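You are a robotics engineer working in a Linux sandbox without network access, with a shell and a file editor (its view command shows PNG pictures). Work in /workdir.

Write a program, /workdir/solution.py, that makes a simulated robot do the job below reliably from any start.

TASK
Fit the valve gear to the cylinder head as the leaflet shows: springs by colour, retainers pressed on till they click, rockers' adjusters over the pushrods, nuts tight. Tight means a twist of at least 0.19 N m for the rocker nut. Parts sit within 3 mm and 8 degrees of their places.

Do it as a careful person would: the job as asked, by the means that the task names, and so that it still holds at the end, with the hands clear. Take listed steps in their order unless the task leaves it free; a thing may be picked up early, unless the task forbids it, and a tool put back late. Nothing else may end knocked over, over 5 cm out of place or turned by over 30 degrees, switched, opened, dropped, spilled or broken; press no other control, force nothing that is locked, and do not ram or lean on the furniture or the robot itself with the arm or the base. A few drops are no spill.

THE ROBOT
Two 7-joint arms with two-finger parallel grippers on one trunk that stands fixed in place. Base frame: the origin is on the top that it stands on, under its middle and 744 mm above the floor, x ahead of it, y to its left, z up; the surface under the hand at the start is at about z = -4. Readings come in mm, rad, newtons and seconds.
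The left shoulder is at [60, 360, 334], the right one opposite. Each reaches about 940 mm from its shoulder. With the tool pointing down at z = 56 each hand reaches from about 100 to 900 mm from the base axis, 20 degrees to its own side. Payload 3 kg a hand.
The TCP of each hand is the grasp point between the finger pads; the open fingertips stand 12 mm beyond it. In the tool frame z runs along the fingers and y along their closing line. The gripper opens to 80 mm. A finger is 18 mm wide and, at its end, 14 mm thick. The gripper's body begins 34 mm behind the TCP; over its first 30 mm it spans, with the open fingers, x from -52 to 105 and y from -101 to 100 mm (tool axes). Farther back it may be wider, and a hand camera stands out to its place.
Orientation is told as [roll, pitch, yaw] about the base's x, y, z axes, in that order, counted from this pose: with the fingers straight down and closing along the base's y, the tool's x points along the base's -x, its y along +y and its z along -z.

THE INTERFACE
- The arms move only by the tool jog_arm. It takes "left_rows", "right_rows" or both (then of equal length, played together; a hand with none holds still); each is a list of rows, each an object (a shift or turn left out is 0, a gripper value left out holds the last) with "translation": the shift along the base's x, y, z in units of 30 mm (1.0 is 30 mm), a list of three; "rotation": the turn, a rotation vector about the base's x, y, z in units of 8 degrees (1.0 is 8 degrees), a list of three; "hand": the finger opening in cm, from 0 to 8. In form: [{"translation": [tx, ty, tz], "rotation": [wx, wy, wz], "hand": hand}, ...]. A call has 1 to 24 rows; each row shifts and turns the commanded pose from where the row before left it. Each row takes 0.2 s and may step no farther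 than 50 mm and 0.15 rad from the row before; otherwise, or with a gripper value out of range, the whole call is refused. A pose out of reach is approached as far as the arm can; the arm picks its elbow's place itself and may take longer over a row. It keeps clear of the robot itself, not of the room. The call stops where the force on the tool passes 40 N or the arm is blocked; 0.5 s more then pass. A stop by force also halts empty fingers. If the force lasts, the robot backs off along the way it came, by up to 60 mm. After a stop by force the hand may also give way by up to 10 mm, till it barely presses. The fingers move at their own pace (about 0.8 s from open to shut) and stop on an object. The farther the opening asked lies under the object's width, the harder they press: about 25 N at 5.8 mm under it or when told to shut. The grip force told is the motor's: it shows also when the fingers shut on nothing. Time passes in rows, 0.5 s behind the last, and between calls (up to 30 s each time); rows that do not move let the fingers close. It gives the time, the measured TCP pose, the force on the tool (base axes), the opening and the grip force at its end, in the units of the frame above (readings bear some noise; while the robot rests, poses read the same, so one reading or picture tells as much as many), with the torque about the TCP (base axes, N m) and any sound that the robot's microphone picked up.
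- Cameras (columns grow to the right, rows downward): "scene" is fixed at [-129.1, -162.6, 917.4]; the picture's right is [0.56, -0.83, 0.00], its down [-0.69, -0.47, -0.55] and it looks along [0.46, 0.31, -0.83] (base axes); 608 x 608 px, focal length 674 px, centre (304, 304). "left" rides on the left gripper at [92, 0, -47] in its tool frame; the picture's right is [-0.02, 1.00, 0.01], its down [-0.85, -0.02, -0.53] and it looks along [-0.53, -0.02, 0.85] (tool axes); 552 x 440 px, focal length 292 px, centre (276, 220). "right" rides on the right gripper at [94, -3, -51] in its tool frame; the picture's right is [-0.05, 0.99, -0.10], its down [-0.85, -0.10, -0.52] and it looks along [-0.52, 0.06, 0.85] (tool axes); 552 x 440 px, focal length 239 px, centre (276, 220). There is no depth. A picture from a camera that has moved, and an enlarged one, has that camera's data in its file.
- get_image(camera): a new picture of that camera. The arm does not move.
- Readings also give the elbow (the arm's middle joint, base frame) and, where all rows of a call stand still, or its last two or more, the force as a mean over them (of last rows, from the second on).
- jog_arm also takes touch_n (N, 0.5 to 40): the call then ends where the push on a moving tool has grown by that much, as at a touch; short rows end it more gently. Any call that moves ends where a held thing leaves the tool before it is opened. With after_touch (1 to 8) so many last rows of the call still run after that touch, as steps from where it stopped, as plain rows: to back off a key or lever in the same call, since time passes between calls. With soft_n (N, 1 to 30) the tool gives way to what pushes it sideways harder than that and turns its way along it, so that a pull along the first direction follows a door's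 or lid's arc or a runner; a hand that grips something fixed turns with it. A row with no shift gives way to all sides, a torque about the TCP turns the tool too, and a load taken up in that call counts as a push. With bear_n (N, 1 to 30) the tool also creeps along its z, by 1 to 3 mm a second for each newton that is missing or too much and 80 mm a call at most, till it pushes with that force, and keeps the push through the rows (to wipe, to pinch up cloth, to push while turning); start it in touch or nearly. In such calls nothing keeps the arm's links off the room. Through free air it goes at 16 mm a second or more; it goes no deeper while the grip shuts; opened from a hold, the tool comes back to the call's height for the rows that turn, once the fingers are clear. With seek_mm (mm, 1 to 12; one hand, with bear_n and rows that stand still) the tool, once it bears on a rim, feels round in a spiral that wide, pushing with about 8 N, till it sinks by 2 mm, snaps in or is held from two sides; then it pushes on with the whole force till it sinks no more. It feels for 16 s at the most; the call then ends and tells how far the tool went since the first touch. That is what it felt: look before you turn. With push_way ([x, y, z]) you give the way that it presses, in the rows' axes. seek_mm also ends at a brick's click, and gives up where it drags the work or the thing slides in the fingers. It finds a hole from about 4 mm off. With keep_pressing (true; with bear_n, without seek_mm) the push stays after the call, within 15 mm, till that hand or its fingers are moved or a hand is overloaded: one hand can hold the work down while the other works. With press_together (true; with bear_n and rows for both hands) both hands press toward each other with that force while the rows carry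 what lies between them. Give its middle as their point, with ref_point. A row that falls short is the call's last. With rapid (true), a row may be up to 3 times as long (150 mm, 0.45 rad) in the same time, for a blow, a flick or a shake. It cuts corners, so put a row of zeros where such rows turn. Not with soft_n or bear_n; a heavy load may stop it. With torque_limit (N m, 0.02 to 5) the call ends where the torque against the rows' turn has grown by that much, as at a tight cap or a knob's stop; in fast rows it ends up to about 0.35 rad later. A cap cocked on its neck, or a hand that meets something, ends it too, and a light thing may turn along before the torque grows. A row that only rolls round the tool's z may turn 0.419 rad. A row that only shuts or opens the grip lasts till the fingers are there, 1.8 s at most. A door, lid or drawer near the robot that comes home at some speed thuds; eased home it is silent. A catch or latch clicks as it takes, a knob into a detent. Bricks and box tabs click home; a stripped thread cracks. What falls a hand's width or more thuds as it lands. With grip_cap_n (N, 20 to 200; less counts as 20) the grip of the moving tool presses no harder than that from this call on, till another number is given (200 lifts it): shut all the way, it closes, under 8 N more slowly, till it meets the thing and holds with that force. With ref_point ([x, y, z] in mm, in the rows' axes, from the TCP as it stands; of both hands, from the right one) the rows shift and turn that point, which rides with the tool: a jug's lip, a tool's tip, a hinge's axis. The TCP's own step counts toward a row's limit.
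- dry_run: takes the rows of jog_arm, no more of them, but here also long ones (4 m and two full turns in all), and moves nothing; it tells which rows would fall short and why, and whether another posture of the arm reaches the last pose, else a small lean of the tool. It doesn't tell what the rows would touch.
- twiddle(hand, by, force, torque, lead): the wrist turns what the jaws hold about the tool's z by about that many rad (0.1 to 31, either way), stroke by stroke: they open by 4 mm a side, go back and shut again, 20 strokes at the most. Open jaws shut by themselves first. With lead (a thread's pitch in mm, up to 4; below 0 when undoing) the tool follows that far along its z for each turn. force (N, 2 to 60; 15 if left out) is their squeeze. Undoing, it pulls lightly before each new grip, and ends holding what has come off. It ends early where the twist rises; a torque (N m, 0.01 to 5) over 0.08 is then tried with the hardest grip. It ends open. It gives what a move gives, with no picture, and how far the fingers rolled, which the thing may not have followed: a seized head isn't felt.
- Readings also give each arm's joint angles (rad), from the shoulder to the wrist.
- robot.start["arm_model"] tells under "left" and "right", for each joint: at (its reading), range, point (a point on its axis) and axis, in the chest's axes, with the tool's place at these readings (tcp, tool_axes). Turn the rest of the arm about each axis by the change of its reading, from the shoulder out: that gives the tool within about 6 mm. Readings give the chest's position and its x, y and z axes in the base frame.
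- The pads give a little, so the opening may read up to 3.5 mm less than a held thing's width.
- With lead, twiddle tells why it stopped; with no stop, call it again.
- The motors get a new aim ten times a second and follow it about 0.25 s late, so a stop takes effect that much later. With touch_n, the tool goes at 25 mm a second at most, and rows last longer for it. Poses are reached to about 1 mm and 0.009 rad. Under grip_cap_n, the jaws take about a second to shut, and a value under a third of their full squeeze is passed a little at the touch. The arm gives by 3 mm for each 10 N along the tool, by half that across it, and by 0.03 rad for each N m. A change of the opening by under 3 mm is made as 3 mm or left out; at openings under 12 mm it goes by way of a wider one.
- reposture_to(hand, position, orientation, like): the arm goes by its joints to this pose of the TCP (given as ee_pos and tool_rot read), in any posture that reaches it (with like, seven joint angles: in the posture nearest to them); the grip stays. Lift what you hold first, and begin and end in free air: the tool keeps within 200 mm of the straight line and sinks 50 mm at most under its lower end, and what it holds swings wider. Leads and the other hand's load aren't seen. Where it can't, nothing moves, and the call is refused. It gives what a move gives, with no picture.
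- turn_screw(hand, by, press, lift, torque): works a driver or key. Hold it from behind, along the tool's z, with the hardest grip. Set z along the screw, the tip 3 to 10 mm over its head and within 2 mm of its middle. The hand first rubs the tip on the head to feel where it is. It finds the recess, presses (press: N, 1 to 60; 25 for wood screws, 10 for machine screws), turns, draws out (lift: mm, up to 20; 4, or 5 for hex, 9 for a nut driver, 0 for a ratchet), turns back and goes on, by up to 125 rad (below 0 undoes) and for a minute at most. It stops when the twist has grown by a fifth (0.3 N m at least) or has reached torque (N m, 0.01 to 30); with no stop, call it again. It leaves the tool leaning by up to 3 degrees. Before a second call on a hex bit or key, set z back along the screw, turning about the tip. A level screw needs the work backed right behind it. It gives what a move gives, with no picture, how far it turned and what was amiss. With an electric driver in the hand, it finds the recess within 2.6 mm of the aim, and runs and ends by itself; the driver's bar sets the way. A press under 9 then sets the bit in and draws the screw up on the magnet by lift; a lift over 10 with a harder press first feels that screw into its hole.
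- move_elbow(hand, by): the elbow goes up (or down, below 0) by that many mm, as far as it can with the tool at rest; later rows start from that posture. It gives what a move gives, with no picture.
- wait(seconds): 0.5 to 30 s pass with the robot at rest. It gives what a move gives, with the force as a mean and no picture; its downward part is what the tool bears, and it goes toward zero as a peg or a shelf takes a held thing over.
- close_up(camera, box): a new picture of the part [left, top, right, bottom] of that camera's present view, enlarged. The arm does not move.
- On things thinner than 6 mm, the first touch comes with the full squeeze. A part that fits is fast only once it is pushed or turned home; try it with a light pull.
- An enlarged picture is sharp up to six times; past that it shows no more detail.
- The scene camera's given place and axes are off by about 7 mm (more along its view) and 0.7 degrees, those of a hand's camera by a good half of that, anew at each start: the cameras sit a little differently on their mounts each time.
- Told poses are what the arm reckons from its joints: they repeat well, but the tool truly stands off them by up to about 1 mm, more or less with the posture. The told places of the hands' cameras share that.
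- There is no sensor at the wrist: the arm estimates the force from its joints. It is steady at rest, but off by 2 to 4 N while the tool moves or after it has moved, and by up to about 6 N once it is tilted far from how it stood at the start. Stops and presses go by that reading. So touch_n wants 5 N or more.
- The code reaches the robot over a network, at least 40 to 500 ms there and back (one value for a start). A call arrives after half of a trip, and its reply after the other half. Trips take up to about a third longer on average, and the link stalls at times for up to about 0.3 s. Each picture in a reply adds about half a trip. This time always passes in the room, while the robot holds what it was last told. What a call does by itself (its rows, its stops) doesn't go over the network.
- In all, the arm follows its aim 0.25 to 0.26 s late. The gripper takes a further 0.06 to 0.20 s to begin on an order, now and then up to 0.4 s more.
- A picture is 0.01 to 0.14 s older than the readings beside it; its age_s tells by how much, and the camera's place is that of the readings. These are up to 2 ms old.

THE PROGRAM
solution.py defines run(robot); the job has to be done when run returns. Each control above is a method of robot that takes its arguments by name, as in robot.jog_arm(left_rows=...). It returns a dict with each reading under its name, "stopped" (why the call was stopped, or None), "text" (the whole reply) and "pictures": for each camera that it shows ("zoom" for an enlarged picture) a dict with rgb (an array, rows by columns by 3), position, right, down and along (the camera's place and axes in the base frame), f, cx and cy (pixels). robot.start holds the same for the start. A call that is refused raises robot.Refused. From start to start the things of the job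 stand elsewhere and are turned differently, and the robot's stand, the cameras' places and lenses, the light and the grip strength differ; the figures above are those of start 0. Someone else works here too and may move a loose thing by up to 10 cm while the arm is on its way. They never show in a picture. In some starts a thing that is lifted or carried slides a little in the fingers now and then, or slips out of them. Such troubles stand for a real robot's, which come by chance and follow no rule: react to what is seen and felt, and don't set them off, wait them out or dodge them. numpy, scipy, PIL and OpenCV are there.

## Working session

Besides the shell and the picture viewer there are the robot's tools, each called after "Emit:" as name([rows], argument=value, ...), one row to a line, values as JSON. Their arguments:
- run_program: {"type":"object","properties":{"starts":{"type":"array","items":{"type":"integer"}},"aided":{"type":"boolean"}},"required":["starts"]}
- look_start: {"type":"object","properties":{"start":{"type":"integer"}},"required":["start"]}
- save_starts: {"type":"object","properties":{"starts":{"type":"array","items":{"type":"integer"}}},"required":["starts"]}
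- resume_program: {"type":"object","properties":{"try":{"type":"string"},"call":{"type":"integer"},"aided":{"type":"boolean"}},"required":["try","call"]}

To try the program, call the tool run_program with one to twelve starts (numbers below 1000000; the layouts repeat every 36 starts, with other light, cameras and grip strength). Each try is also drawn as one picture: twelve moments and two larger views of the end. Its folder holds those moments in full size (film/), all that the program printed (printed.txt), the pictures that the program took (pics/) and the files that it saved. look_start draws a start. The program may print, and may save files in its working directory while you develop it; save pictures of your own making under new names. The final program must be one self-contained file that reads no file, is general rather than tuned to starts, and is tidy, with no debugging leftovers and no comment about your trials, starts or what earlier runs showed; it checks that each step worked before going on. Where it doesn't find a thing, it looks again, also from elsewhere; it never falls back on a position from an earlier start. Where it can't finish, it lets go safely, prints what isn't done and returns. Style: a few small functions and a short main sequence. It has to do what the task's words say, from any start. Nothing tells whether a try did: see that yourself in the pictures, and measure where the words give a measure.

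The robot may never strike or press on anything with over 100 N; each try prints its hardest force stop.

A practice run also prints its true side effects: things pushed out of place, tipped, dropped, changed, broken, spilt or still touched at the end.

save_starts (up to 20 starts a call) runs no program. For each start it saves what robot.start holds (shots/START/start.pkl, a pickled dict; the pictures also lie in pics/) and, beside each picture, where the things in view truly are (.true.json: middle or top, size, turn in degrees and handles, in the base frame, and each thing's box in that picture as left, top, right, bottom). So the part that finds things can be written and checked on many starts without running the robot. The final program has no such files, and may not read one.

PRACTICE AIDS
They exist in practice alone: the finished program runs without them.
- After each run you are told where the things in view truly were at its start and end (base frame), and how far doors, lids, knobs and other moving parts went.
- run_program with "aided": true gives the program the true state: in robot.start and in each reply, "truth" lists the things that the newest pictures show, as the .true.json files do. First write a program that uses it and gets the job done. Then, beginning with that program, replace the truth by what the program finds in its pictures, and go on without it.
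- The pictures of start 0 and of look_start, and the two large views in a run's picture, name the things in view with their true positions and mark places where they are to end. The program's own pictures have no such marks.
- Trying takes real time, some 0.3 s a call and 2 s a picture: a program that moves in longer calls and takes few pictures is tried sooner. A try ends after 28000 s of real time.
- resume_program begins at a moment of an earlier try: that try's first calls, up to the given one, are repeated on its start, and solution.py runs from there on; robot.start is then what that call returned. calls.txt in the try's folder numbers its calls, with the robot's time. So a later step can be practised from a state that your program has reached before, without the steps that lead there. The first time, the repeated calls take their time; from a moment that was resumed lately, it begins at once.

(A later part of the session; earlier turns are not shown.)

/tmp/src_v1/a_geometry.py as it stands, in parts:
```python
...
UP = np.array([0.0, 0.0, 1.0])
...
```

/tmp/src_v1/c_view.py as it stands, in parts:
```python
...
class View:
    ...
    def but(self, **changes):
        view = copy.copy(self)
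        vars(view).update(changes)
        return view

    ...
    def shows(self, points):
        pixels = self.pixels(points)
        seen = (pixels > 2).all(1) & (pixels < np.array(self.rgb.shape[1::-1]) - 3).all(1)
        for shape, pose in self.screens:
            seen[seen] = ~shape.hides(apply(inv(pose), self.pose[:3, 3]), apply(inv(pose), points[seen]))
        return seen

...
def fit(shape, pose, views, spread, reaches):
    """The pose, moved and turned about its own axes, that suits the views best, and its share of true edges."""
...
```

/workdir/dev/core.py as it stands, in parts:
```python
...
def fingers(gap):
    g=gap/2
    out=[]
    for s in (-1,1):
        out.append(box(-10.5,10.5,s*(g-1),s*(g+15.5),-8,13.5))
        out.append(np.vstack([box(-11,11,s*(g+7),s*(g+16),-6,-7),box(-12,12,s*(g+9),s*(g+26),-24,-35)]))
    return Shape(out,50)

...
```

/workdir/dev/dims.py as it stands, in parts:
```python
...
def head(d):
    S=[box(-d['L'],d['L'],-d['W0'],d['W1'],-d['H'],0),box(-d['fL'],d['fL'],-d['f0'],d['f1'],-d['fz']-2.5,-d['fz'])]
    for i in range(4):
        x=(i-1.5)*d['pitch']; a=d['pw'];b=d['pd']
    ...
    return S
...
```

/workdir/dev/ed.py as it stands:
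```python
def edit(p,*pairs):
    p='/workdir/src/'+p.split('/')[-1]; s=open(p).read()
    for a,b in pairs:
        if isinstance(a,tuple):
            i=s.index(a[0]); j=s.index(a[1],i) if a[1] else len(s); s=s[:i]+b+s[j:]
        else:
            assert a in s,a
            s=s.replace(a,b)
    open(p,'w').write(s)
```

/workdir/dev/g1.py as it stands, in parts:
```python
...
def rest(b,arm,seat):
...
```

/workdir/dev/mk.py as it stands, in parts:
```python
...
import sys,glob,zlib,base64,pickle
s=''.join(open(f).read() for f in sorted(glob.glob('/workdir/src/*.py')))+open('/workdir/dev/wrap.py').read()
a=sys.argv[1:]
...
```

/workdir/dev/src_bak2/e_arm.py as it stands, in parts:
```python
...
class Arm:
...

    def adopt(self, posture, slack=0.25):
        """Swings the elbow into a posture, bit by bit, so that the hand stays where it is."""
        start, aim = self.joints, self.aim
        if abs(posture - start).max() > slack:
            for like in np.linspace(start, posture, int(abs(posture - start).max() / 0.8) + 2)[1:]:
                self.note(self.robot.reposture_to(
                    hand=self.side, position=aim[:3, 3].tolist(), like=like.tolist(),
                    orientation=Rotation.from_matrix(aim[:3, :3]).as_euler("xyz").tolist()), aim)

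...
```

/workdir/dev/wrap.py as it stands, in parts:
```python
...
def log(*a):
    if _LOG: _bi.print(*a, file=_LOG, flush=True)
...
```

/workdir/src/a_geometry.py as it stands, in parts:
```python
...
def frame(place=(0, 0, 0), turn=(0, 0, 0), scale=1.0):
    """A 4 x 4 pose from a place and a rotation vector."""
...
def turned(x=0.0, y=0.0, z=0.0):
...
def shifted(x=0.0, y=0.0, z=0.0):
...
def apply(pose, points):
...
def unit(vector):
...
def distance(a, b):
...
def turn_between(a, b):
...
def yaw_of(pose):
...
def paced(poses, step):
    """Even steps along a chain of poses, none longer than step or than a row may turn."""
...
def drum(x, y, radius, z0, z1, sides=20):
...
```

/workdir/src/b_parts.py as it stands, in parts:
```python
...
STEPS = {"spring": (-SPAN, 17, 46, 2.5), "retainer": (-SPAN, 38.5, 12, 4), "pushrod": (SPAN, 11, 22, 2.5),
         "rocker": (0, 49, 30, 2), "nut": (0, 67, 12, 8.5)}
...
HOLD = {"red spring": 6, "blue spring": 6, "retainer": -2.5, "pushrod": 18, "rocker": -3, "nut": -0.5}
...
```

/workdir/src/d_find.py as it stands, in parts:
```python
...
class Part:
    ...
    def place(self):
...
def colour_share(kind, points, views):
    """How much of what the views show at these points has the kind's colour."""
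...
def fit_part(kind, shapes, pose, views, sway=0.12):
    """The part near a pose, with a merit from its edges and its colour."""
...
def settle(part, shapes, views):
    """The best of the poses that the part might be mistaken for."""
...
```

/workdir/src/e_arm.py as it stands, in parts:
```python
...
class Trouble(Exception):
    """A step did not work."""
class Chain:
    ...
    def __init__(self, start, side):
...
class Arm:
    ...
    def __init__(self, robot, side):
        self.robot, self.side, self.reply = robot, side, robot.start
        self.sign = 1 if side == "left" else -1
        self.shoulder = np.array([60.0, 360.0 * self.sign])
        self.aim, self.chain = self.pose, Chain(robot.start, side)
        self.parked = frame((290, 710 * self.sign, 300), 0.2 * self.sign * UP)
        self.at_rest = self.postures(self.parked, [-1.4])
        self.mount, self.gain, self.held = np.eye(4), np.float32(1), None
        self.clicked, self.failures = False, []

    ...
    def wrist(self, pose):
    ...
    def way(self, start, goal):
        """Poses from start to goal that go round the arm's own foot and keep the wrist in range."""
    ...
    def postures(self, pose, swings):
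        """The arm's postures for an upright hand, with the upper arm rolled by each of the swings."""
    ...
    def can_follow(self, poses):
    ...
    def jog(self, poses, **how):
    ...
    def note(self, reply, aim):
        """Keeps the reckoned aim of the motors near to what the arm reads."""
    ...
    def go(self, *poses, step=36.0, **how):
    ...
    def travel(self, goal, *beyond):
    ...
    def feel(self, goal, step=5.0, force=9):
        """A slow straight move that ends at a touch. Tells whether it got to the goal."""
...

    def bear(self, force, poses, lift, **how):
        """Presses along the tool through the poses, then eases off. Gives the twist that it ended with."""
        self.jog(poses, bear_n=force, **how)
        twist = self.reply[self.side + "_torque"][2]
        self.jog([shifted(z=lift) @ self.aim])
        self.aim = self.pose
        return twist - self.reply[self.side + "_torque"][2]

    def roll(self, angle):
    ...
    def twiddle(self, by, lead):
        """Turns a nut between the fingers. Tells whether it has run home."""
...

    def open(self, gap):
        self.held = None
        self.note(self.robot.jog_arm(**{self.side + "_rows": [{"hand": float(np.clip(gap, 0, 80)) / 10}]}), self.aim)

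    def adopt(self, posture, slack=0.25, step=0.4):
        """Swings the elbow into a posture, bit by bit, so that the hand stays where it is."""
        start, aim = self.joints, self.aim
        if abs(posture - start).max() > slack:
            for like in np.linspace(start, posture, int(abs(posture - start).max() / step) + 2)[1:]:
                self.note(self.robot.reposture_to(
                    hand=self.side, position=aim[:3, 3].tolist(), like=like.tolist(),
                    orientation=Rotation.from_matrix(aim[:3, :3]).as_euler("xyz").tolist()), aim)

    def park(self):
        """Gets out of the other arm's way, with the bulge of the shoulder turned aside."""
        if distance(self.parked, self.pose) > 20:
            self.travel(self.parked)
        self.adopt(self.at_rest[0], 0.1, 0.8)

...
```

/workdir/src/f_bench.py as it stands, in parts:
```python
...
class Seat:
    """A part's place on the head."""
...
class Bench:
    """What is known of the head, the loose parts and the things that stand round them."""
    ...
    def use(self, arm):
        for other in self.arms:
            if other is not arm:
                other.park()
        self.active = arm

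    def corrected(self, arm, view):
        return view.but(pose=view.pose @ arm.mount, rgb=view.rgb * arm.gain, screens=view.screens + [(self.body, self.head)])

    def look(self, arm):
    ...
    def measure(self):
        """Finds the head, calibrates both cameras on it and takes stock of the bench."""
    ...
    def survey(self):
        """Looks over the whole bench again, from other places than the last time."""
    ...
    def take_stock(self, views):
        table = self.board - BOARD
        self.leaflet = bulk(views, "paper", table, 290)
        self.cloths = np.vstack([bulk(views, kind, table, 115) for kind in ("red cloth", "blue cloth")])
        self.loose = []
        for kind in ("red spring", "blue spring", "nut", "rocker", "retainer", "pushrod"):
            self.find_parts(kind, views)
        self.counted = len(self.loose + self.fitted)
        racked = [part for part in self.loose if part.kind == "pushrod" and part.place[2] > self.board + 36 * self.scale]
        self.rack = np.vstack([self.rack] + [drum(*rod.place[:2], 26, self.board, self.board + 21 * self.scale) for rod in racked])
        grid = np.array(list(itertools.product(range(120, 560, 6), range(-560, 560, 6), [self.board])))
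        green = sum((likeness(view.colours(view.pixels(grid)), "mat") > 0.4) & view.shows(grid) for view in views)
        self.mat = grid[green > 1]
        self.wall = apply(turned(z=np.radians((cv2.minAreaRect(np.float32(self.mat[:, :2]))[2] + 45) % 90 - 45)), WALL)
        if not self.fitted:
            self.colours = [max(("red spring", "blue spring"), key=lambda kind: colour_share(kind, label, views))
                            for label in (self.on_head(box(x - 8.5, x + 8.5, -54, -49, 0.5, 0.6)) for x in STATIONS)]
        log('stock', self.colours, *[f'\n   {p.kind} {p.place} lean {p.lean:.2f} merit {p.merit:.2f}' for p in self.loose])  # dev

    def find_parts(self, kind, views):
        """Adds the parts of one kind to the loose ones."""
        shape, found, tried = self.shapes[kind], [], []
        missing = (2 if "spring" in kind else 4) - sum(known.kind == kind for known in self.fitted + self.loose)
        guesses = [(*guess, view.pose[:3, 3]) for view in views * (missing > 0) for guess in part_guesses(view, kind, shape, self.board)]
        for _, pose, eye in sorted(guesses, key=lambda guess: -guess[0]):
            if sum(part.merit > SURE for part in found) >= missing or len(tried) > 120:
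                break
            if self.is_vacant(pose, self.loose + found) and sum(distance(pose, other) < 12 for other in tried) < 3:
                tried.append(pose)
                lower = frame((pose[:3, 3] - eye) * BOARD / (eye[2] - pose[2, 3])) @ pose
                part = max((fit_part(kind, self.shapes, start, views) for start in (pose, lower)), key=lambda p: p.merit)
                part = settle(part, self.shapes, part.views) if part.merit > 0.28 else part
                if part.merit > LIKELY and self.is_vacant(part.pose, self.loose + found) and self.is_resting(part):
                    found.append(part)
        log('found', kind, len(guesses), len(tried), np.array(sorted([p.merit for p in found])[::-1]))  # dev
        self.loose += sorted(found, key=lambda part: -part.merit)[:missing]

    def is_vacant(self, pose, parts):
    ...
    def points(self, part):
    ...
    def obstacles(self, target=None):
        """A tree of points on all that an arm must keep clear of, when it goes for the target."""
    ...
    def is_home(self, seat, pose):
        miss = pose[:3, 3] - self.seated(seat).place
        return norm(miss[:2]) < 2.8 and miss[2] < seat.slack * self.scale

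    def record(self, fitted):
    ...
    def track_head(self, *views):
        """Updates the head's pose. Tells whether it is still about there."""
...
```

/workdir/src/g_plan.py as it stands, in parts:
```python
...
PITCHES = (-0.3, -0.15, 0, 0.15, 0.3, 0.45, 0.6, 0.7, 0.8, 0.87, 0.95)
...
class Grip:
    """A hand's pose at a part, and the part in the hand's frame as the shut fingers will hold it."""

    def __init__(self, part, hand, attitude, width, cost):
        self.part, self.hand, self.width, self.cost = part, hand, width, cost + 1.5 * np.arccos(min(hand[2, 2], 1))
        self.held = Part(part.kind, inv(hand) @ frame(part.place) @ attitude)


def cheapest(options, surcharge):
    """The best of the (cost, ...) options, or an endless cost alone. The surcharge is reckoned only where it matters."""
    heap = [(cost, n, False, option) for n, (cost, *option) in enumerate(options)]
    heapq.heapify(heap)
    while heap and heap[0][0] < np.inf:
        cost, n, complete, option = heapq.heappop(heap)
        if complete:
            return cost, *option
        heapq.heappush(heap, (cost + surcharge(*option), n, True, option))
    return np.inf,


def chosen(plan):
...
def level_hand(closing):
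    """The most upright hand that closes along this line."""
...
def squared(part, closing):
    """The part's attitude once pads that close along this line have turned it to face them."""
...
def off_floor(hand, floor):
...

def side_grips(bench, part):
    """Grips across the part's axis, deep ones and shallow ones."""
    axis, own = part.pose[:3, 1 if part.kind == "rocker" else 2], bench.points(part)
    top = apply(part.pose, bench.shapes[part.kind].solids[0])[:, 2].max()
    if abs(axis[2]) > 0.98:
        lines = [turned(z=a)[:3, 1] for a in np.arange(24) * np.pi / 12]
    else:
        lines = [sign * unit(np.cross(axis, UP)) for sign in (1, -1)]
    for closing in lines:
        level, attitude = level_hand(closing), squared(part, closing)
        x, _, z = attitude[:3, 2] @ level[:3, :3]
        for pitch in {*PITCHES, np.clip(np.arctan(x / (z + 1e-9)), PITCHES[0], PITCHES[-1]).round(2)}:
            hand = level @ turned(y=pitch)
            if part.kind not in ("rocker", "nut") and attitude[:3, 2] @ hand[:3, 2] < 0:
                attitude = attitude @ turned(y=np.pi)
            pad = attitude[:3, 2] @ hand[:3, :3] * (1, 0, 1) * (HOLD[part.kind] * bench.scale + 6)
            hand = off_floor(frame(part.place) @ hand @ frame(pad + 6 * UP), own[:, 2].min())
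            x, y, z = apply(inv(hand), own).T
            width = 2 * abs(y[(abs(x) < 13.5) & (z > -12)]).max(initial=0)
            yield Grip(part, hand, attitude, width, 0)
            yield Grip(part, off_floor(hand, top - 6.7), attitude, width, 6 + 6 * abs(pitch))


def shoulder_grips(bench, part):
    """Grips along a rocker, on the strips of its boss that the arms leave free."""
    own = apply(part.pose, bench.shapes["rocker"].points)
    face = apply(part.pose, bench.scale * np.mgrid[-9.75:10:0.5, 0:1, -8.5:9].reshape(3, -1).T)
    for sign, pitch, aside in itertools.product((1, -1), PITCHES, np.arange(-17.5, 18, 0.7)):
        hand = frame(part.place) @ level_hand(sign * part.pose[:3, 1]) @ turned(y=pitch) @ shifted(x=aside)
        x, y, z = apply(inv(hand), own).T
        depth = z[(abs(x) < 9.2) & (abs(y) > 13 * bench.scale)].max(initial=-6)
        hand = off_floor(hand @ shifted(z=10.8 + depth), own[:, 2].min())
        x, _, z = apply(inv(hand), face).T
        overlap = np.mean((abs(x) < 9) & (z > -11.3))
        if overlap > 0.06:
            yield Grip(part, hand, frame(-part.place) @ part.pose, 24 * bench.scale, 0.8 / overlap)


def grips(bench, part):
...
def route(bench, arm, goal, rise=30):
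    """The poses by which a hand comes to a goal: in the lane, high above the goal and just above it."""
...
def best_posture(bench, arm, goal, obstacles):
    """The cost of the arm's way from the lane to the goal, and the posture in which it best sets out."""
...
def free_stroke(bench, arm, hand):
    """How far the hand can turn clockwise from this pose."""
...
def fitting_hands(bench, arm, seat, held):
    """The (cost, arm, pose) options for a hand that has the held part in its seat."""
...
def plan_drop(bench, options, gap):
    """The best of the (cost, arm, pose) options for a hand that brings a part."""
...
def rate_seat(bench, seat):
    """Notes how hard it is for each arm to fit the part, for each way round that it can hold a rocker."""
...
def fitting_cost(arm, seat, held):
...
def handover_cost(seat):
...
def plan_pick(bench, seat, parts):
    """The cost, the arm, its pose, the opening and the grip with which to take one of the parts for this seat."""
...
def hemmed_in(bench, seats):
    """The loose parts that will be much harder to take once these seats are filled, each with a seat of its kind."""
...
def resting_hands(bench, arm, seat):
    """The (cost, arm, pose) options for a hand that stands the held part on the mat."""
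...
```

```bash
cd /workdir; cat > src/h_work.py <<'EOF'
# ---------------------------------------------------------------- taking parts and setting them down

def withdraw(bench, arm, rise=50):
    """Takes the hand back up to the lane."""
    lane, hover, near = route(bench, arm, arm.aim, rise)
    if distance(arm.aim, lane) > 3 or norm(turn_between(arm.aim, lane)) > 0.05:
        arm.jog(paced([arm.aim, near], 10))
        arm.go(hover, lane)


def approach(bench, arm, goal, target=None):
    """Brings the hand high above the goal, in a posture from which it can get there."""
    lane, hover, near = route(bench, arm, goal)
    arm.failures.append(goal)
    bench.use(arm)
    arm.travel(lane)
    arm.adopt(best_posture(bench, arm, goal, bench.obstacles(target))[1])
    if not arm.can_follow([hover, near, goal]):
        arm.failures.append(goal)
        raise Trouble("the place was out of reach")
    arm.go(hover)


def sighted(bench, part, *views):
    return fit_part(part.kind, bench.shapes, part.pose, views, sway=0.12 * (part.kind == "rocker" or part.lean > 0.1))


def disown(bench, part, view):
    bench.loose.remove(part)
    bench.find_parts([view])
    if bench.is_vacant(part.pose, bench.loose):
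        bench.mistaken.append(part)
    raise Trouble("the part was not where it had been seen")


def adapted(bench, grip):
    """The grip, shifted to where its part has been seen last."""
    def change(other):
        return distance(grip.held.pose, other.held.pose) + 30 * norm(turn_between(grip.hand, other.hand))

    best = min(grips(bench, grip.part), key=lambda other: change(other) + 0.2 * other.cost)
    if change(best) > 9 or abs(best.held.lean - grip.held.lean) > 0.4:
        raise Trouble("the part lies otherwise than planned")
    return best


def home_in(bench, arm, grip):
    """Checks from high above and from close by how the part lies. Gives the grip that suits it."""
    part, above = grip.part, bench.look(arm)
    seen = sighted(bench, part, above)
    log('recheck', part.kind, part.place, seen.place, round(seen.lean, 2), round(seen.merit, 2))  # dev
    if seen.merit < 0.3 or norm((seen.place - part.place)[:2]) > 6:
        disown(bench, part, above)
    if part.kind == "rocker" or part.lean > 0.1:
        views = [above] + part.views
        seen = settle(sighted(bench, part, *views), bench.shapes, views)
        log('settled', seen.place, round(seen.lean, 2), round(seen.merit, 2))  # dev
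        part.pose, part.views = seen.pose, seen.views
    arm.go(shifted(z=32) @ adapted(bench, grip).hand, step=20, touch_n=12)
    near = bench.look(arm)
    seen = sighted(bench, part, above, near)
    check = sighted(bench, seen, near)
    log('near', seen.place, round(seen.lean, 2), round(seen.merit, 2), round(check.merit, 2), 'q', arm.joints)  # dev
    if check.views and check.merit < 0.22:
        disown(bench, part, near)
    part.pose = seen.pose
    return adapted(bench, grip)


def seize(bench, arm, grip):
    """Goes down on the part, shuts the fingers and lifts it."""
    if not (arm.feel(shifted(z=5) @ grip.hand, 4, 7) and arm.lower(grip.hand[2, 3], 2)):
        if distance(arm.pose, grip.hand) > 3.5:
            raise Trouble("the fingers met something")
        arm.rise(0.8)
    opening = arm.gap
    if not arm.open(0):
        arm.rise(1.5)
        arm.open(0)
    bench.loose = [part for part in bench.loose if part is not grip.part]
    log('gap', arm.gap, round(grip.span, 1), round(grip.width, 1), arm.pose[:3, 3] - grip.hand[:3, 3])  # dev
    if not max(grip.span - 12, 5) < arm.gap < grip.width + 3:
        arm.open(opening)
        raise Trouble("the grip missed")
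    arm.held = Part(grip.part.kind, frame(apply(inv(arm.pose), grip.hand[:3, 3]) * (1, 0, 1)) @ grip.held.pose)
    arm.sure = abs(arm.gap + 1 - grip.span) < 3
    withdraw(bench, arm, 32)
    sight_held(bench, arm)


def search(bench, kind=None):
    """Looks for a part that has gone astray: first under the hand, then all over the bench."""
    if bench.lacks_part:
        bench.find_parts([bench.look(bench.active)])
    if bench.lacks_part:
        bench.survey()
    if kind and not any(part.kind == kind for part in bench.loose):
        bench.mistaken = []
        bench.survey()


def pick(bench, seat, parts):
    plan = plan_pick(bench, seat, parts)
    if plan[0] == np.inf:
        bench.counted = np.inf
    arm, goal, gap, grip = chosen(plan)
    log('PICK', seat, arm.side, grip.part.place, 'lean', round(grip.part.lean, 2), 'hand z', goal[:3, 2], 'gap', round(gap), 'held', grip.held.place, round(grip.held.lean, 2))  # dev
    arm.open(gap)
    approach(bench, arm, goal, grip.part)
    grip = home_in(bench, arm, grip)
    arm.go(shifted(z=24) @ grip.hand, step=8)
    seize(bench, arm, grip)
    arm.failures.pop()


def sight_held(bench, arm):
    """Updates how the part lies in the fingers. Gives the view, with the part among its screens."""
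    if not arm.held:
        raise Trouble("the part slipped out of the fingers")
    view, shape, axes = bench.look(arm), bench.shapes[arm.held.kind], abs(arm.held.pose[:3, :3].T)
    spread, fits = np.r_[axes @ (1.5, 0.2, 3), axes @ (0.005, 0.08, 0.005)], []
    for slip, tilt in itertools.product((0, 4), (0, 0.3, -0.3, 0.6, -0.6)):
        start = view.hand @ frame(-(6 + slip) * UP, (0, tilt, 0)) @ shifted(z=6) @ arm.held.pose
        pose, support = fit(shape, start, [view], spread, [10, 7, 5, 4, 3, 2])
        fits.append((pose, support - 0.15 * abs(tilt)))
    pose, support = max(fits, key=lambda f: f[1])
    if support > 0.25:
        arm.held.pose = inv(view.hand) @ pose
    arm.sure &= support > 0.3
    log('held', (inv(view.hand) @ pose)[:3, 3], (inv(view.hand) @ pose)[:3, 2], np.array([fits[0][1], support]))  # dev
    return view.but(screens=view.screens + [(shape, pose)])


def check_spot(bench, arm, place):
    spot, view = drum(*place[:2], 14, bench.board, bench.board), sight_held(bench, arm)
    log('spot', colour_share("mat", spot, [view]), view.shows(spot).mean())  # dev
    if view.shows(spot).mean() > 0.4 and colour_share("mat", spot, [view]) < 0.3:
        bench.mat = bench.mat[norm(bench.mat - spot.mean(0), axis=1) > 25]
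        raise Trouble("the spot on the mat was not free")


def set_down(bench, arm, seat):
    """Stands the held part on a free spot of the mat and looks at how it has come to rest."""
    _, goal = chosen(plan_drop(bench, resting_hands(bench, arm, seat), arm.gap))
    lane, hover, near = route(bench, arm, goal, 15)
    part = Part(seat.kind, goal @ arm.held.pose)
    log('SET DOWN', seat, part.place, round(part.lean, 2))  # dev
    approach(bench, arm, goal)
    check_spot(bench, arm, part.place)
    arm.go(near, step=20, touch_n=12)
    arm.feel(shifted(z=-4) @ goal, 2, 5)
    arm.failures.pop()
    seat.rests.append(part.place)
    arm.open(arm.gap + 10)
    arm.go(arm.aim @ shifted(z=14), shifted(z=25) @ arm.aim @ shifted(z=22), step=5)
    views = [bench.look(arm)]
    arm.go(hover)
    views.append(bench.look(arm))
    upright = frame(part.place) @ squared(part, UP)
    upright = shifted(z=bench.board - apply(upright, bench.shapes[seat.kind].corners)[:, 2].min()) @ upright
    part = settle(fit_part(seat.kind, bench.shapes, upright, views), bench.shapes, views)
    log('rests', part.place, round(part.lean, 2), round(part.merit, 2))  # dev
    if part.merit > 0.35:
        bench.loose.append(part)
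    else:
        bench.find_parts(views[1:])
    arm.go(lane)


# ---------------------------------------------------------------- fitting

def aligned(bench, arm, seat):
    """The hand's pose that has the part in its seat, by one picture of both the part and the head."""
    if not bench.track_head(sight_held(bench, arm)):
        bench.counted = np.inf
        raise Trouble("the head was not where it had been seen")
    if arm.held.lean > 0.27:
        raise Trouble("the part has tilted in the fingers")
    yaw = 0 if seat.step == "rocker" else yaw_of(inv(bench.head) @ arm.pose @ arm.held.pose)
    return bench.seated(seat).pose @ turned(z=yaw) @ inv(arm.held.pose)


def thread_on(bench, arm, seat):
    """One try at lowering the held part onto its seat. Tells whether it got there, or was lost on the way."""
    goal, entry, slack = aligned(bench, arm, seat), seat.entry * bench.scale, seat.slack * bench.scale
    arm.go(shifted(z=entry + 4) @ goal, step=4)
    arm.lower(goal[2, 3] - 1.5, slack + 1.5)
    log('short', arm.pose[:3, 3] - goal[:3, 3])  # dev
    if arm.held and arm.pose[2, 3] - goal[2, 3] > slack:
        arm.bear(9, [arm.aim] * 4, 2, seek_mm=3)
        arm.lower(goal[2, 3] - 1.5, slack + 1.5)
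        log('sought', arm.pose[:3, 3] - goal[:3, 3])  # dev
    if arm.held:
        sight_held(bench, arm)
        log('miss', apply(arm.pose, arm.held.place) - bench.seated(seat).place, 'q', arm.joints)  # dev
        if not bench.is_home(seat, arm.pose @ arm.held.pose):
            arm.go(shifted(z=entry + 9) @ goal, step=6)
            return False
    return True


def insert(bench, arm, seat):
    """Puts the held part on its seat and lets it go."""
    arm.sure = arm.clicked = False
    _, goal = chosen(plan_drop(bench, fitting_hands(bench, arm, seat, arm.held), arm.gap))
    log('INSERT', seat, arm.side, goal[:3, 3])  # dev
    approach(bench, arm, goal)
    goal, seat.yaw = aligned(bench, arm, seat), yaw_of(goal)
    arm.go(shifted(z=seat.entry * bench.scale + 9) @ goal, step=20, touch_n=12)
    if not any(thread_on(bench, arm, seat) for _ in range(3)):
        raise Trouble("the part would not go on")
    arm.failures.pop()
    if seat.step == "nut" and arm.held:
        run_down(bench, arm, seat)
    elif arm.held:
        arm.open(arm.gap + 8)
    arm.rise(22)


def over_seat(bench, seat, height):
    """The upright hand with its fingertips this high above the seated part's middle."""
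    return frame(bench.seated(seat).place + (height + 12) * UP, seat.yaw * UP)


def is_seen_home(bench, arm, seat):
    seated, shape = bench.seated(seat), bench.shapes["rod top" if seat.step == "pushrod" else seat.kind]
    above = over_seat(bench, seat, (82 - seat.place[2]) * bench.scale + 14)
    arm.rise(above[2, 3] - arm.aim[2, 3])
    arm.travel(above)
    view = bench.look(arm)
    pose, support = max((fit(shape, shifted(z=z) @ seated.pose, [view], [1, 1, 1, 0.03, 0.03, 0.02], [6, 4, 3, 2, 2])
                         for z in np.arange(0, seat.slack, 3)), key=lambda f: f[1])
    log('confirm', seat, pose[:3, 3] - seated.place, pose[:3, 2], round(support, 2))  # dev
    return support > 0.5 and bench.is_home(seat, pose)


def touch_top(bench, arm, seat, start=9):
    """Sets the fingertips on the part, either side of its hole. Gives its height above its seat."""
    top, gap = bench.shapes[seat.kind].solids[0][:, 2].max(), 0 if seat.step == "pushrod" else 13
    above = over_seat(bench, seat, top + start)
    arm.rise(above[2, 3] - arm.aim[2, 3])
    if abs(arm.gap - gap) > 2:
        arm.open(gap)
    arm.travel(above)
    arm.lower(above[2, 3] - start - 6, 10)
    log('top', arm.pose[:3, 3] - over_seat(bench, seat, top)[:3, 3])  # dev
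    return arm.pose[2, 3] - above[2, 3] + start


def check_by_touch(bench, arm, seat):
    """Feels whether the part is down on its seat. One that has stuck higher up is taken off again."""
    height = touch_top(bench, arm, seat, seat.entry * bench.scale + 4)
    if height < -4:
        seat.yaw = None
        raise Trouble("the part was not on its seat")
    if height > seat.slack * bench.scale + 1:
        part = Part(seat.kind, shifted(z=height - 2.5) @ bench.seated(seat).pose)
        grip = Grip(bench, part, over_seat(bench, seat, HOLD[seat.kind] * bench.scale + height - 2.5), 0)
        arm.rise(8)
        arm.open(grip.width + 10)
        seize(bench, arm, grip)
        raise Trouble("the part had stuck above its seat")


def click_home(bench, arm, seat):
    """Presses the retainer down with the fingertips, slowly and harder each time, till it clicks."""
    for force in (27, 32, 35):
        if not arm.clicked:
            arm.feel(shifted(z=-18) @ arm.aim, 1, force)
            log('pressed', arm.pose[2, 3] - over_seat(bench, seat, 4.5 * bench.scale)[2, 3], arm.clicked)  # dev
    if not arm.clicked and abs(touch_top(bench, arm, seat)) > 1:
        raise Trouble("the retainer did not click")


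def run_down(bench, arm, seat):
    """Spins the nut down its thread, stroke by stroke, till it stops."""
    start = over_seat(bench, seat, 1.5)
    stroke = max(free_stroke(bench, arm, start), 0.6)
    if not arm.held or arm.held.lean > 0.06 or abs(arm.held.place[0]) > 2:
        arm.open(25 * bench.scale + 12)
    for _ in range(int(48 / stroke)):
        if not arm.held:
            arm.roll(arm.wrist(start) - arm.wrist(arm.aim))
            arm.go(start, step=5, touch_n=12)
        arm.held = None
        if arm.twiddle(stroke, 1.2 * bench.scale):
            return


def tighten(bench, arm, seat):
    """The pads slip on the nut's side before it is tight, so the fingertips finish it, pressed on its top."""
    run_down(bench, arm, seat)
    twists = []
    while len(twists) < 3 or np.mean(twists[-3:]) < 0.22:
        if len(twists) > 7 or abs(touch_top(bench, arm, seat)) > 2.5:
            raise Trouble("the nut did not come tight")
        force = min((24.5 if len(twists) < 4 else 28) / bench.scale, 30)
        arm.jog([arm.aim] * 4, bear_n=force)
        twists.append(arm.bear(force, [arm.aim @ turned(z=-0.05 * n) for n in range(1, 8)], 22))
    log('twists', np.array(twists))  # dev


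def secure(bench, arm, seat):
    """Checks that the part is on its seat, and fastens it if it needs that."""
    if not is_seen_home(bench, arm, seat) or seat.step == "retainer":
        check_by_touch(bench, arm, seat)
    if seat.step == "retainer":
        click_home(bench, arm, seat)
    if seat.step == "nut":
        tighten(bench, arm, seat)
    bench.record(bench.fitted + [seat])


# ---------------------------------------------------------------- the job

def advance(bench, seat):
    """Takes the next step toward filling the seat. Tells whether it is filled."""
    arm = bench.active
    if not arm.held and seat.yaw is not None:
        secure(bench, arm, seat)
        return True
    seat.yaw = None
    withdraw(bench, arm)
    if not arm.held:
        search(bench, seat.kind)
        rate_seat(bench, seat)
        pick(bench, seat, bench.loose)
    elif arm.held.kind != seat.kind:
        set_down(bench, arm, Seat(arm.held.kind, 0))
    elif arm.sure and fitting_cost(arm, seat, arm.held) < handover_cost(seat) + 3:
        insert(bench, arm, seat)
    else:
        set_down(bench, arm, seat)
    return False


def make_way(bench, seats):
    """Moves a part that the gear on these seats would hem in. Tells whether none is left."""
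    withdraw(bench, bench.active)
    if bench.active.held:
        set_down(bench, bench.active, Seat(bench.active.held.kind, 0))
    search(bench)
    for seat, part in hemmed_in(bench, seats):
        pick(bench, seat, [part])
        return False
    return True


def persist(action, tries, bench, subject):
    """Repeats an action till it is done. Tells whether it got so far."""
    for arm in bench.arms:
        arm.failures = arm.failures[-8:]
    for _ in range(tries):
        try:
            if action(bench, subject):
                return True
        except (Trouble, bench.active.robot.Refused) as trouble:
            print(f"Trying again, as {trouble}.")
    return False


def fill(bench, seat):
    if not persist(advance, 32, bench, seat):
        raise Trouble(f"{seat} could not be fitted")


def prepare(bench):
    for arm in bench.arms:
        raised = shifted(z=max(330 - arm.aim[2, 3], 0)) @ arm.aim
        arm.go(raised, shifted(x=min(450 - raised[0, 3], 0)) @ raised)
    for _ in range(3):
        try:
            return bench.measure()
        except Trouble as trouble:
            print(f"Looking again, as {trouble}.")
    raise Trouble("the bench could not be made out")


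def stand_clear(bench):
    arm = bench.active
    if bench.shapes:
        withdraw(bench, arm)
    if arm.held:
        set_down(bench, arm, Seat(arm.held.kind, 0))
    arm.park()


def run(robot):
    bench = Bench(robot)
    try:
        prepare(bench)
        for step in STEPS:
            seats = [Seat(colour if step == "spring" else step, n) for n, colour in enumerate(bench.colours)]
            persist(make_way, 8, bench, seats)
            for seat in seats:
                fill(bench, seat)
    except (Trouble, robot.Refused) as trouble:
        left = list(itertools.product(STEPS, range(1, 5)))[len(bench.fitted):]
        print(f"Stopped, as {trouble}. Not done:", ", ".join(f"{step} {n}" for step, n in left))
    try:
        stand_clear(bench)
    except (Trouble, robot.Refused) as trouble:
        print(f"The hand could not be parked: {trouble}")
EOF
cat > /tmp/e.py <<'EOF'
import sys; sys.path.insert(0,'/workdir/dev')
from ed import edit
edit('e_arm.py',
 ("self.clicked, self.failures = False, []","self.sure, self.clicked, self.failures = False, False, []"),
 ('''    def bear(self''','''    def lower(self, height, slack):
        """Creeps down to a height; a touch that comes early is tried once more. Tells whether it got there."""
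        for _ in range(2):
            if self.feel(shifted(z=height - self.aim[2, 3]) @ self.aim, 1.4, 6):
                return True
            if self.aim[2, 3] < height + slack:
                break
        return False

    def rise(self, by):
        if by > 0:
            self.go(shifted(z=by) @ self.aim, step=10)

    def bear(self'''),
 ('''    def open(self, gap):
        self.held = None
        self.note(self.robot.jog_arm(**{self.side + "_rows": [{"hand": float(np.clip(gap, 0, 80)) / 10}]}), self.aim)
''','''    def open(self, gap):
        """Moves the fingers. Tells whether that went without a stop."""
        self.held = None
        self.note(self.robot.jog_arm(**{self.side + "_rows": [{"hand": float(np.clip(gap, 0, 80)) / 10}]}), self.aim)
        return not self.reply["stopped"]
'''),
 ('''    def park(self):''','''    def relax(self):
        self.adopt(self.postures(self.aim, [0])[0], 0.9)

    def park(self):'''),
 ('''            self.travel(self.parked)
        self.adopt(self.at_rest[0], 0.1, 0.8)''','''            self.relax()
            self.travel(self.parked)
        self.adopt(self.at_rest[0])'''),
 ("def adopt(self, posture, slack=0.25, step=0.4):","def adopt(self, posture, slack=0.25):"),
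 ("start, aim = self.joints, self.aim","start, aim, step = self.joints, self.aim, 0.4 if self.aim[2, 3] < 280 else 0.8"))
edit('f_bench.py',
 ('''        self.active = arm

''','''        self.active = arm
        arm.relax()

'''),
 ('''        for kind in ("red spring", "blue spring", "nut", "rocker", "retainer", "pushrod"):
            self.find_parts(kind, views)
''','''        self.find_parts(views)
'''),
 ('''    def find_parts(self, kind, views):
        """Adds the parts of one kind to the loose ones."""''','''    def find_parts(self, views):
        for kind in ("red spring", "blue spring", "nut", "rocker", "retainer", "pushrod"):
            self.find_kind(kind, views)

    def find_kind(self, kind, views):
        """Adds the missing parts of one kind to the loose ones."""'''),
 ("miss[2] < seat.slack * self.scale","miss[2] < seat.slack * self.scale and Part(seat.kind, pose).lean < 0.2"))
edit('g_plan.py',
 (('''    def __init__(self, part, hand, attitude''','def cheapest'),'''    def __init__(self, bench, part, hand, cost):
        def breadth(pose, reach):
            x, y, z = apply(pose, bench.shapes[part.kind].points).T
            return 2 * abs(y[(abs(x) < reach) & (z > -12) & (abs(y) < 19 * bench.scale)]).max(initial=0)

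        self.part, self.hand, self.cost = part, hand, cost + 1.5 * np.arccos(min(hand[2, 2], 1))
        self.held = Part(part.kind, inv(hand) @ frame(part.place) @ squared(part, hand[:3, 1]))
        if part.kind not in ("rocker", "nut") and self.held.pose[2, 2] < 0:
            self.held.pose = self.held.pose @ turned(y=np.pi)
        self.width, self.span = breadth(inv(hand) @ part.pose, 13.5), breadth(self.held.pose, 9)


'''),
 (('def side_grips','def shoulder_grips'),'''def closing_lines(part):
    """The lines along which the fingers can close across a part, with their costs. A skew one turns the part."""
    axis = part.pose[:3, 1 if part.kind == "rocker" else 2]
    if abs(axis[2]) > 0.98:
        return [(turned(z=angle)[:3, 1], 0) for angle in np.arange(24) * np.pi / 12]
    return [(apply(turned(z=angle + skew), unit(np.cross(axis, UP))), 25 * abs(skew)) for angle in (0, np.pi) for skew in (0, 0.35, -0.35)]


def side_grips(bench, part):
    """Grips across the part's axis, deep ones and shallow ones."""
    floor, top = bench.points(part)[:, 2].min(), apply(part.pose, bench.shapes[part.kind].solids[0])[:, 2].max()
    for closing, cost in closing_lines(part):
        level, axis = level_hand(closing), squared(part, closing)[:3, 2]
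        x, _, z = axis @ level[:3, :3]
        for pitch in {*PITCHES, np.clip(np.arctan(x / (z + 1e-9)), PITCHES[0], PITCHES[-1]).round(2)}:
            hand = level @ turned(y=pitch)
            pad = axis @ hand[:3, :3] * (1, 0, 1) * (HOLD[part.kind] * bench.scale + 6)
            if part.kind not in ("rocker", "nut") and pad[2] < 0:
                pad = -pad
            hand = off_floor(frame(part.place) @ hand @ frame(pad + 6 * UP), floor)
            yield Grip(bench, part, hand, cost)
            yield Grip(bench, part, off_floor(hand, top - 6.7), cost + 6 + 6 * abs(pitch))


'''),
 ("yield Grip(part, hand, frame(-part.place) @ part.pose, 24 * bench.scale, 0.8 / overlap)","yield Grip(bench, part, hand, 0.8 / overlap)"))
EOF
python3 /tmp/e.py; python3 dev/mk.py
```

```text
(no output)
```

```bash
cd /workdir; cat > /tmp/e.py <<'EOF'
import sys; sys.path.insert(0,'/workdir/dev')
from ed import edit
edit('g_plan.py',('''            x, y, z = apply(pose, bench.shapes[part.kind].points).T
            return 2 * abs(y[(abs(x) < reach) & (z > -12) & (abs(y) < 19 * bench.scale)]).max(initial=0)

''','''            x, y, z = apply(pose, points[abs(points[:, 1]) < 13 * bench.scale]).T
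            return 2 * abs(y[(abs(x) < reach) & (z > -12)]).max(initial=0)

        points = bench.shapes[part.kind].points
'''))
edit('h_work.py',("touch_top(bench, arm, seat, seat.entry * bench.scale + 4)","touch_top(bench, arm, seat, seat.entry * bench.scale + 9)"))
EOF
python3 /tmp/e.py; python3 dev/mk.py; export OMP_NUM_THREADS=1 OPENBLAS_NUM_THREADS=1; time python3 dev/g1.py 33 13 2>&1 | cut -c1-220; cat dev/r1.py; (nohup python3 dev/r1.py > /tmp/r1.txt 2>&1 &)
```

```text
028_start49 L13 rests 9 swaps 14 t110
   rocker 4 r [ 166. -269.    2.] lean 3.04 tilt 0.71 q3 0.0 gap 38 gc 6.3 held [  2.8   0.  -17.1] 2.44 c 61.5 REST [ 414. -134.   18.] 2.04 c 42.6 t6.4
030_start69 L33 rests 3 swaps 8 t66
# stock regression: r1.py [substring...]; writes runs/X/stock.pkl
from t5 import *
import p4, multiprocessing as mp
def one(f):
    p4.log=lambda *a:None
    b,V,T=bench_for(f,16); t0=time.time(); b.take_stock(V)
    pickle.dump({k:getattr(b,k) for k in ('leaflet','cloths','rack','mat','wall','colours')}|dict(loose=[(p.kind,p.pose,p.merit) for p in b.loose]),open(f'/workdir/runs/{f}/stock.pkl','wb'))
    return ' '.join([f[:3],f[9:],str(len(b.loose)),''.join(c[0] for c in b.colours),f't{time.time()-t0:.0f}',f'min {min(p.merit for p in b.loose):.2f}',*compare(b.loose,all_truth(f))])
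if __name__=='__main__':
    R=[f for f in RUNS if (not sys.argv[1:] or f[9:] in sys.argv[1:]) and f not in('028_start42','028_start45')]
    with mp.Pool(2) as P:
        for s in P.imap(one,R): print(s,flush=True)
real	1m51.003s
user	2m55.412s
sys	0m0.413s
```

Emit:
run_program(starts=[44,48,50,69], aided=true)

```text
start 44: the program ran to its end; ended at 2923 s after 1665 calls; force stops 75, the hardest at 77 N; side effects: none; picture: runs/034_start44/film.png
truly, at the start (base frame, mm): cylinder head middle [296.0, 40.0, 73.0], turned -94.0 degrees; red valve spring middle [373.0, 227.0, 29.0], turned 178.0 degrees; pushrod middle [454.0, 222.0, 53.0], turned -38.0 degrees; rocker arm middle [195.0, -22.0, 24.0], turned 143.0 degrees; blue valve spring middle [354.0, 302.0, 29.0], turned -22.0 degrees; pushrod middle [445.0, 275.0, 53.0], turned -170.0 degrees; rocker arm middle [178.0, -237.0, 24.0], turned -57.0 degrees; blue valve spring middle [345.0, 256.0, 29.0], turned 148.0 degrees; pushrod middle [437.0, 328.0, 53.0], turned -89.0 degrees; rocker arm middle [367.0, -150.0, 24.0], turned -106.0 degrees; red valve spring middle [350.0, 393.0, 29.0], turned -143.0 degrees; pushrod middle [428.0, 380.0, 53.0], turned 154.0 degrees; rocker arm middle [335.0, -342.0, 24.0], turned -177.0 degrees; spring retainer middle [273.0, 395.0, 16.0], turned -16.0 degrees; rocker nut middle [199.0, -85.0, 21.0], turned 38.0 degrees; spring retainer middle [289.0, 343.0, 16.0], turned 165.0 degrees
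truly, at the end (base frame, mm): cylinder head middle [301.0, 37.0, 73.0], turned -94.0 degrees; red valve spring middle [272.0, 123.0, 78.0], turned -171.0 degrees; pushrod middle [336.0, 62.0, 72.0], turned -177.0 degrees; rocker arm middle [294.0, -45.0, 115.0], turned -95.0 degrees; blue valve spring middle [263.0, 12.0, 78.0], turned -55.0 degrees; rocker arm middle [302.0, 65.0, 115.0], turned -94.0 degrees; blue valve spring middle [268.0, 68.0, 78.0], turned 99.0 degrees; red valve spring middle [260.0, -43.0, 78.0], turned -102.0 degrees; pushrod middle [332.0, 7.0, 72.0], turned 14.0 degrees; rocker arm middle [298.0, 10.0, 115.0], turned -95.0 degrees; spring retainer middle [260.0, -43.0, 102.0], turned -35.0 degrees; rocker nut middle [294.0, -46.0, 132.0], turned -124.0 degrees; spring retainer middle [268.0, 68.0, 102.0], turned 41.0 degrees; rocker nut middle [302.0, 65.0, 132.0], turned -30.0 degrees; spring retainer middle [264.0, 12.0, 102.0], turned -166.0 degrees; rocker nut middle [298.0, 10.0, 132.0], turned -149.0 degrees

start 48: the program ran to its end; ended at 2821 s after 1387 calls; force stops 33, the hardest at 65 N; side effects: none; picture: runs/034_start48/film.png
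truly, at the start (base frame, mm): cylinder head middle [330.0, 59.0, 61.0], turned -92.0 degrees; red valve spring middle [410.0, 272.0, 20.0], turned -59.0 degrees; pushrod middle [432.0, 216.0, 42.0], turned 4.0 degrees; rocker arm middle [342.0, -162.0, 14.0], turned -14.0 degrees; blue valve spring middle [434.0, 412.0, 20.0], turned -121.0 degrees; pushrod middle [452.0, 262.0, 42.0], turned 167.0 degrees; rocker arm middle [195.0, 21.0, 3.0], turned -164.0 degrees; blue valve spring middle [404.0, 319.0, 20.0], turned -108.0 degrees; pushrod middle [473.0, 309.0, 42.0], turned 83.0 degrees; rocker arm middle [397.0, -237.0, 14.0], turned -121.0 degrees; red valve spring middle [360.0, 219.0, 20.0], turned 148.0 degrees; pushrod middle [494.0, 355.0, 42.0], turned 42.0 degrees; rocker arm middle [157.0, -252.0, 3.0], turned -163.0 degrees; spring retainer middle [332.0, 517.0, -4.0], turned 44.0 degrees; rocker nut middle [227.0, -43.0, 12.0], turned -113.0 degrees; spring retainer middle [283.0, 339.0, 7.0], turned 53.0 degrees
truly, at the end (base frame, mm): cylinder head middle [334.0, 57.0, 61.0], turned -92.0 degrees; red valve spring middle [304.0, 137.0, 66.0], turned -33.0 degrees; pushrod middle [368.0, 135.0, 60.0], turned 93.0 degrees; rocker arm middle [333.0, 84.0, 101.0], turned -92.0 degrees; blue valve spring middle [302.0, 85.0, 66.0], turned -33.0 degrees; pushrod middle [366.0, 82.0, 60.0], turned -105.0 degrees; rocker arm middle [332.0, 31.0, 101.0], turned -93.0 degrees; blue valve spring middle [299.0, 32.0, 66.0], turned -95.0 degrees; pushrod middle [364.0, 29.0, 60.0], turned -9.0 degrees; rocker arm middle [335.0, 136.0, 101.0], turned -92.0 degrees; red valve spring middle [297.0, -21.0, 66.0], turned -95.0 degrees; pushrod middle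 [362.0, -24.0, 60.0], turned -95.0 degrees; rocker arm middle [330.0, -22.0, 101.0], turned -92.0 degrees; spring retainer middle [303.0, 137.0, 88.0], turned 42.0 degrees; rocker nut middle [329.0, -22.0, 117.0], turned 26.0 degrees; spring retainer middle [299.0, 32.0, 88.0], turned -56.0 degrees

start 50: the program ran to its end; ended at 1341 s after 740 calls; force stops 0; side effects: none; picture: runs/034_start50/film.png
truly, at the start (base frame, mm): cylinder head middle [300.0, 138.0, 67.0], turned -101.0 degrees; red valve spring middle [385.0, 475.0, 27.0], turned 161.0 degrees; pushrod middle [458.0, 459.0, 49.0], turned -48.0 degrees; rocker arm middle [302.0, -105.0, 22.0], turned -40.0 degrees; blue valve spring middle [371.0, 301.0, 27.0], turned -23.0 degrees; pushrod middle [453.0, 411.0, 49.0], turned -38.0 degrees; rocker arm middle [221.0, -250.0, 10.0], turned -126.0 degrees; blue valve spring middle [351.0, 361.0, 27.0], turned 37.0 degrees; pushrod middle [448.0, 363.0, 49.0], turned 87.0 degrees; rocker arm middle [426.0, -169.0, 10.0], turned -180.0 degrees; red valve spring middle [384.0, 434.0, 27.0], turned 137.0 degrees; pushrod middle [443.0, 314.0, 49.0], turned -76.0 degrees; rocker arm middle [183.0, 10.0, 22.0], turned -90.0 degrees; spring retainer middle [342.0, 485.0, 15.0], turned -115.0 degrees; rocker nut middle [270.0, -43.0, 20.0], turned 57.0 degrees; spring retainer middle [250.0, 451.0, 15.0], turned 106.0 degrees
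truly, at the end (base frame, mm): cylinder head middle [300.0, 138.0, 67.0], turned -101.0 degrees; red valve spring middle [282.0, 219.0, 72.0], turned 31.0 degrees; rocker arm middle [302.0, -105.0, 22.0], turned -40.0 degrees; blue valve spring middle [272.0, 169.0, 72.0], turned -49.0 degrees; blue valve spring middle [264.0, 120.0, 72.0], turned -103.0 degrees; pushrod middle [448.0, 363.0, 49.0], turned 87.0 degrees; rocker arm middle [426.0, -169.0, 10.0], turned -180.0 degrees; red valve spring middle [253.0, 70.0, 72.0], turned 144.0 degrees; pushrod middle [443.0, 314.0, 49.0], turned -76.0 degrees; rocker arm middle [183.0, 10.0, 22.0], turned -90.0 degrees; spring retainer middle [283.0, 219.0, 93.0], turned 67.0 degrees; rocker nut middle [270.0, -43.0, 20.0], turned 57.0 degrees; spring retainer middle [273.0, 169.0, 93.0], turned -115.0 degrees; rocker nut middle [194.0, -57.0, 20.0], turned 73.0 degrees; spring retainer middle [263.0, 120.0, 93.0], turned -145.0 degrees; spring retainer middle [206.0, 248.0, 11.0], turned 14.0 degrees
Stopped, as retainer 4 could not be fitted. Not done:

start 69: the program ran to its end; ended at 2316 s after 1246 calls; force stops 10, the hardest at 58 N; side effects: none; picture: runs/034_start69/film.png
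truly, at the start (base frame, mm): cylinder head middle [305.0, -106.0, 62.0], turned -87.0 degrees; red valve spring middle [288.0, 99.0, 20.0], turned 13.0 degrees; pushrod middle [398.0, 61.0, 42.0], turned -91.0 degrees; rocker arm middle [520.0, -349.0, 4.0], turned -101.0 degrees; blue valve spring middle [282.0, 216.0, 20.0], turned -77.0 degrees; pushrod middle [388.0, 112.0, 42.0], turned 82.0 degrees; rocker arm middle [220.0, -384.0, 2.0], turned -17.0 degrees; blue valve spring middle [320.0, 72.0, 20.0], turned -117.0 degrees; pushrod middle [379.0, 162.0, 42.0], turned 3.0 degrees; rocker arm middle [383.0, -419.0, 14.0], turned 80.0 degrees; red valve spring middle [288.0, 167.0, 20.0], turned -64.0 degrees; pushrod middle [369.0, 212.0, 42.0], turned 84.0 degrees; rocker arm middle [471.0, -443.0, 14.0], turned 134.0 degrees; spring retainer middle [99.0, 185.0, -5.0], turned 110.0 degrees; rocker nut middle [239.0, -272.0, 12.0], turned -170.0 degrees; spring retainer middle [223.0, 164.0, 7.0], turned 74.0 degrees
truly, at the end (base frame, mm): cylinder head middle [305.0, -106.0, 62.0], turned -87.0 degrees; red valve spring middle [265.0, -28.0, 67.0], turned 46.0 degrees; pushrod middle [331.0, -25.0, 61.0], turned -179.0 degrees; rocker arm middle [304.0, -133.0, 102.0], turned -86.0 degrees; blue valve spring middle [271.0, -135.0, 67.0], turned 167.0 degrees; pushrod middle [334.0, -78.0, 61.0], turned -20.0 degrees; rocker arm middle [220.0, -384.0, 2.0], turned -17.0 degrees; blue valve spring middle [268.0, -82.0, 67.0], turned -129.0 degrees; pushrod middle [337.0, -131.0, 61.0], turned -99.0 degrees; rocker arm middle [301.0, -80.0, 102.0], turned -87.0 degrees; red valve spring middle [274.0, -188.0, 67.0], turned 134.0 degrees; pushrod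 middle [340.0, -184.0, 61.0], turned -17.0 degrees; rocker arm middle [298.0, -26.0, 102.0], turned -87.0 degrees; spring retainer middle [275.0, -187.0, 89.0], turned 126.0 degrees; rocker nut middle [239.0, -272.0, 12.0], turned -170.0 degrees; spring retainer middle [269.0, -81.0, 89.0], turned -43.0 degrees
Stopped, as rocker 4 could not be fitted. Not done:
```

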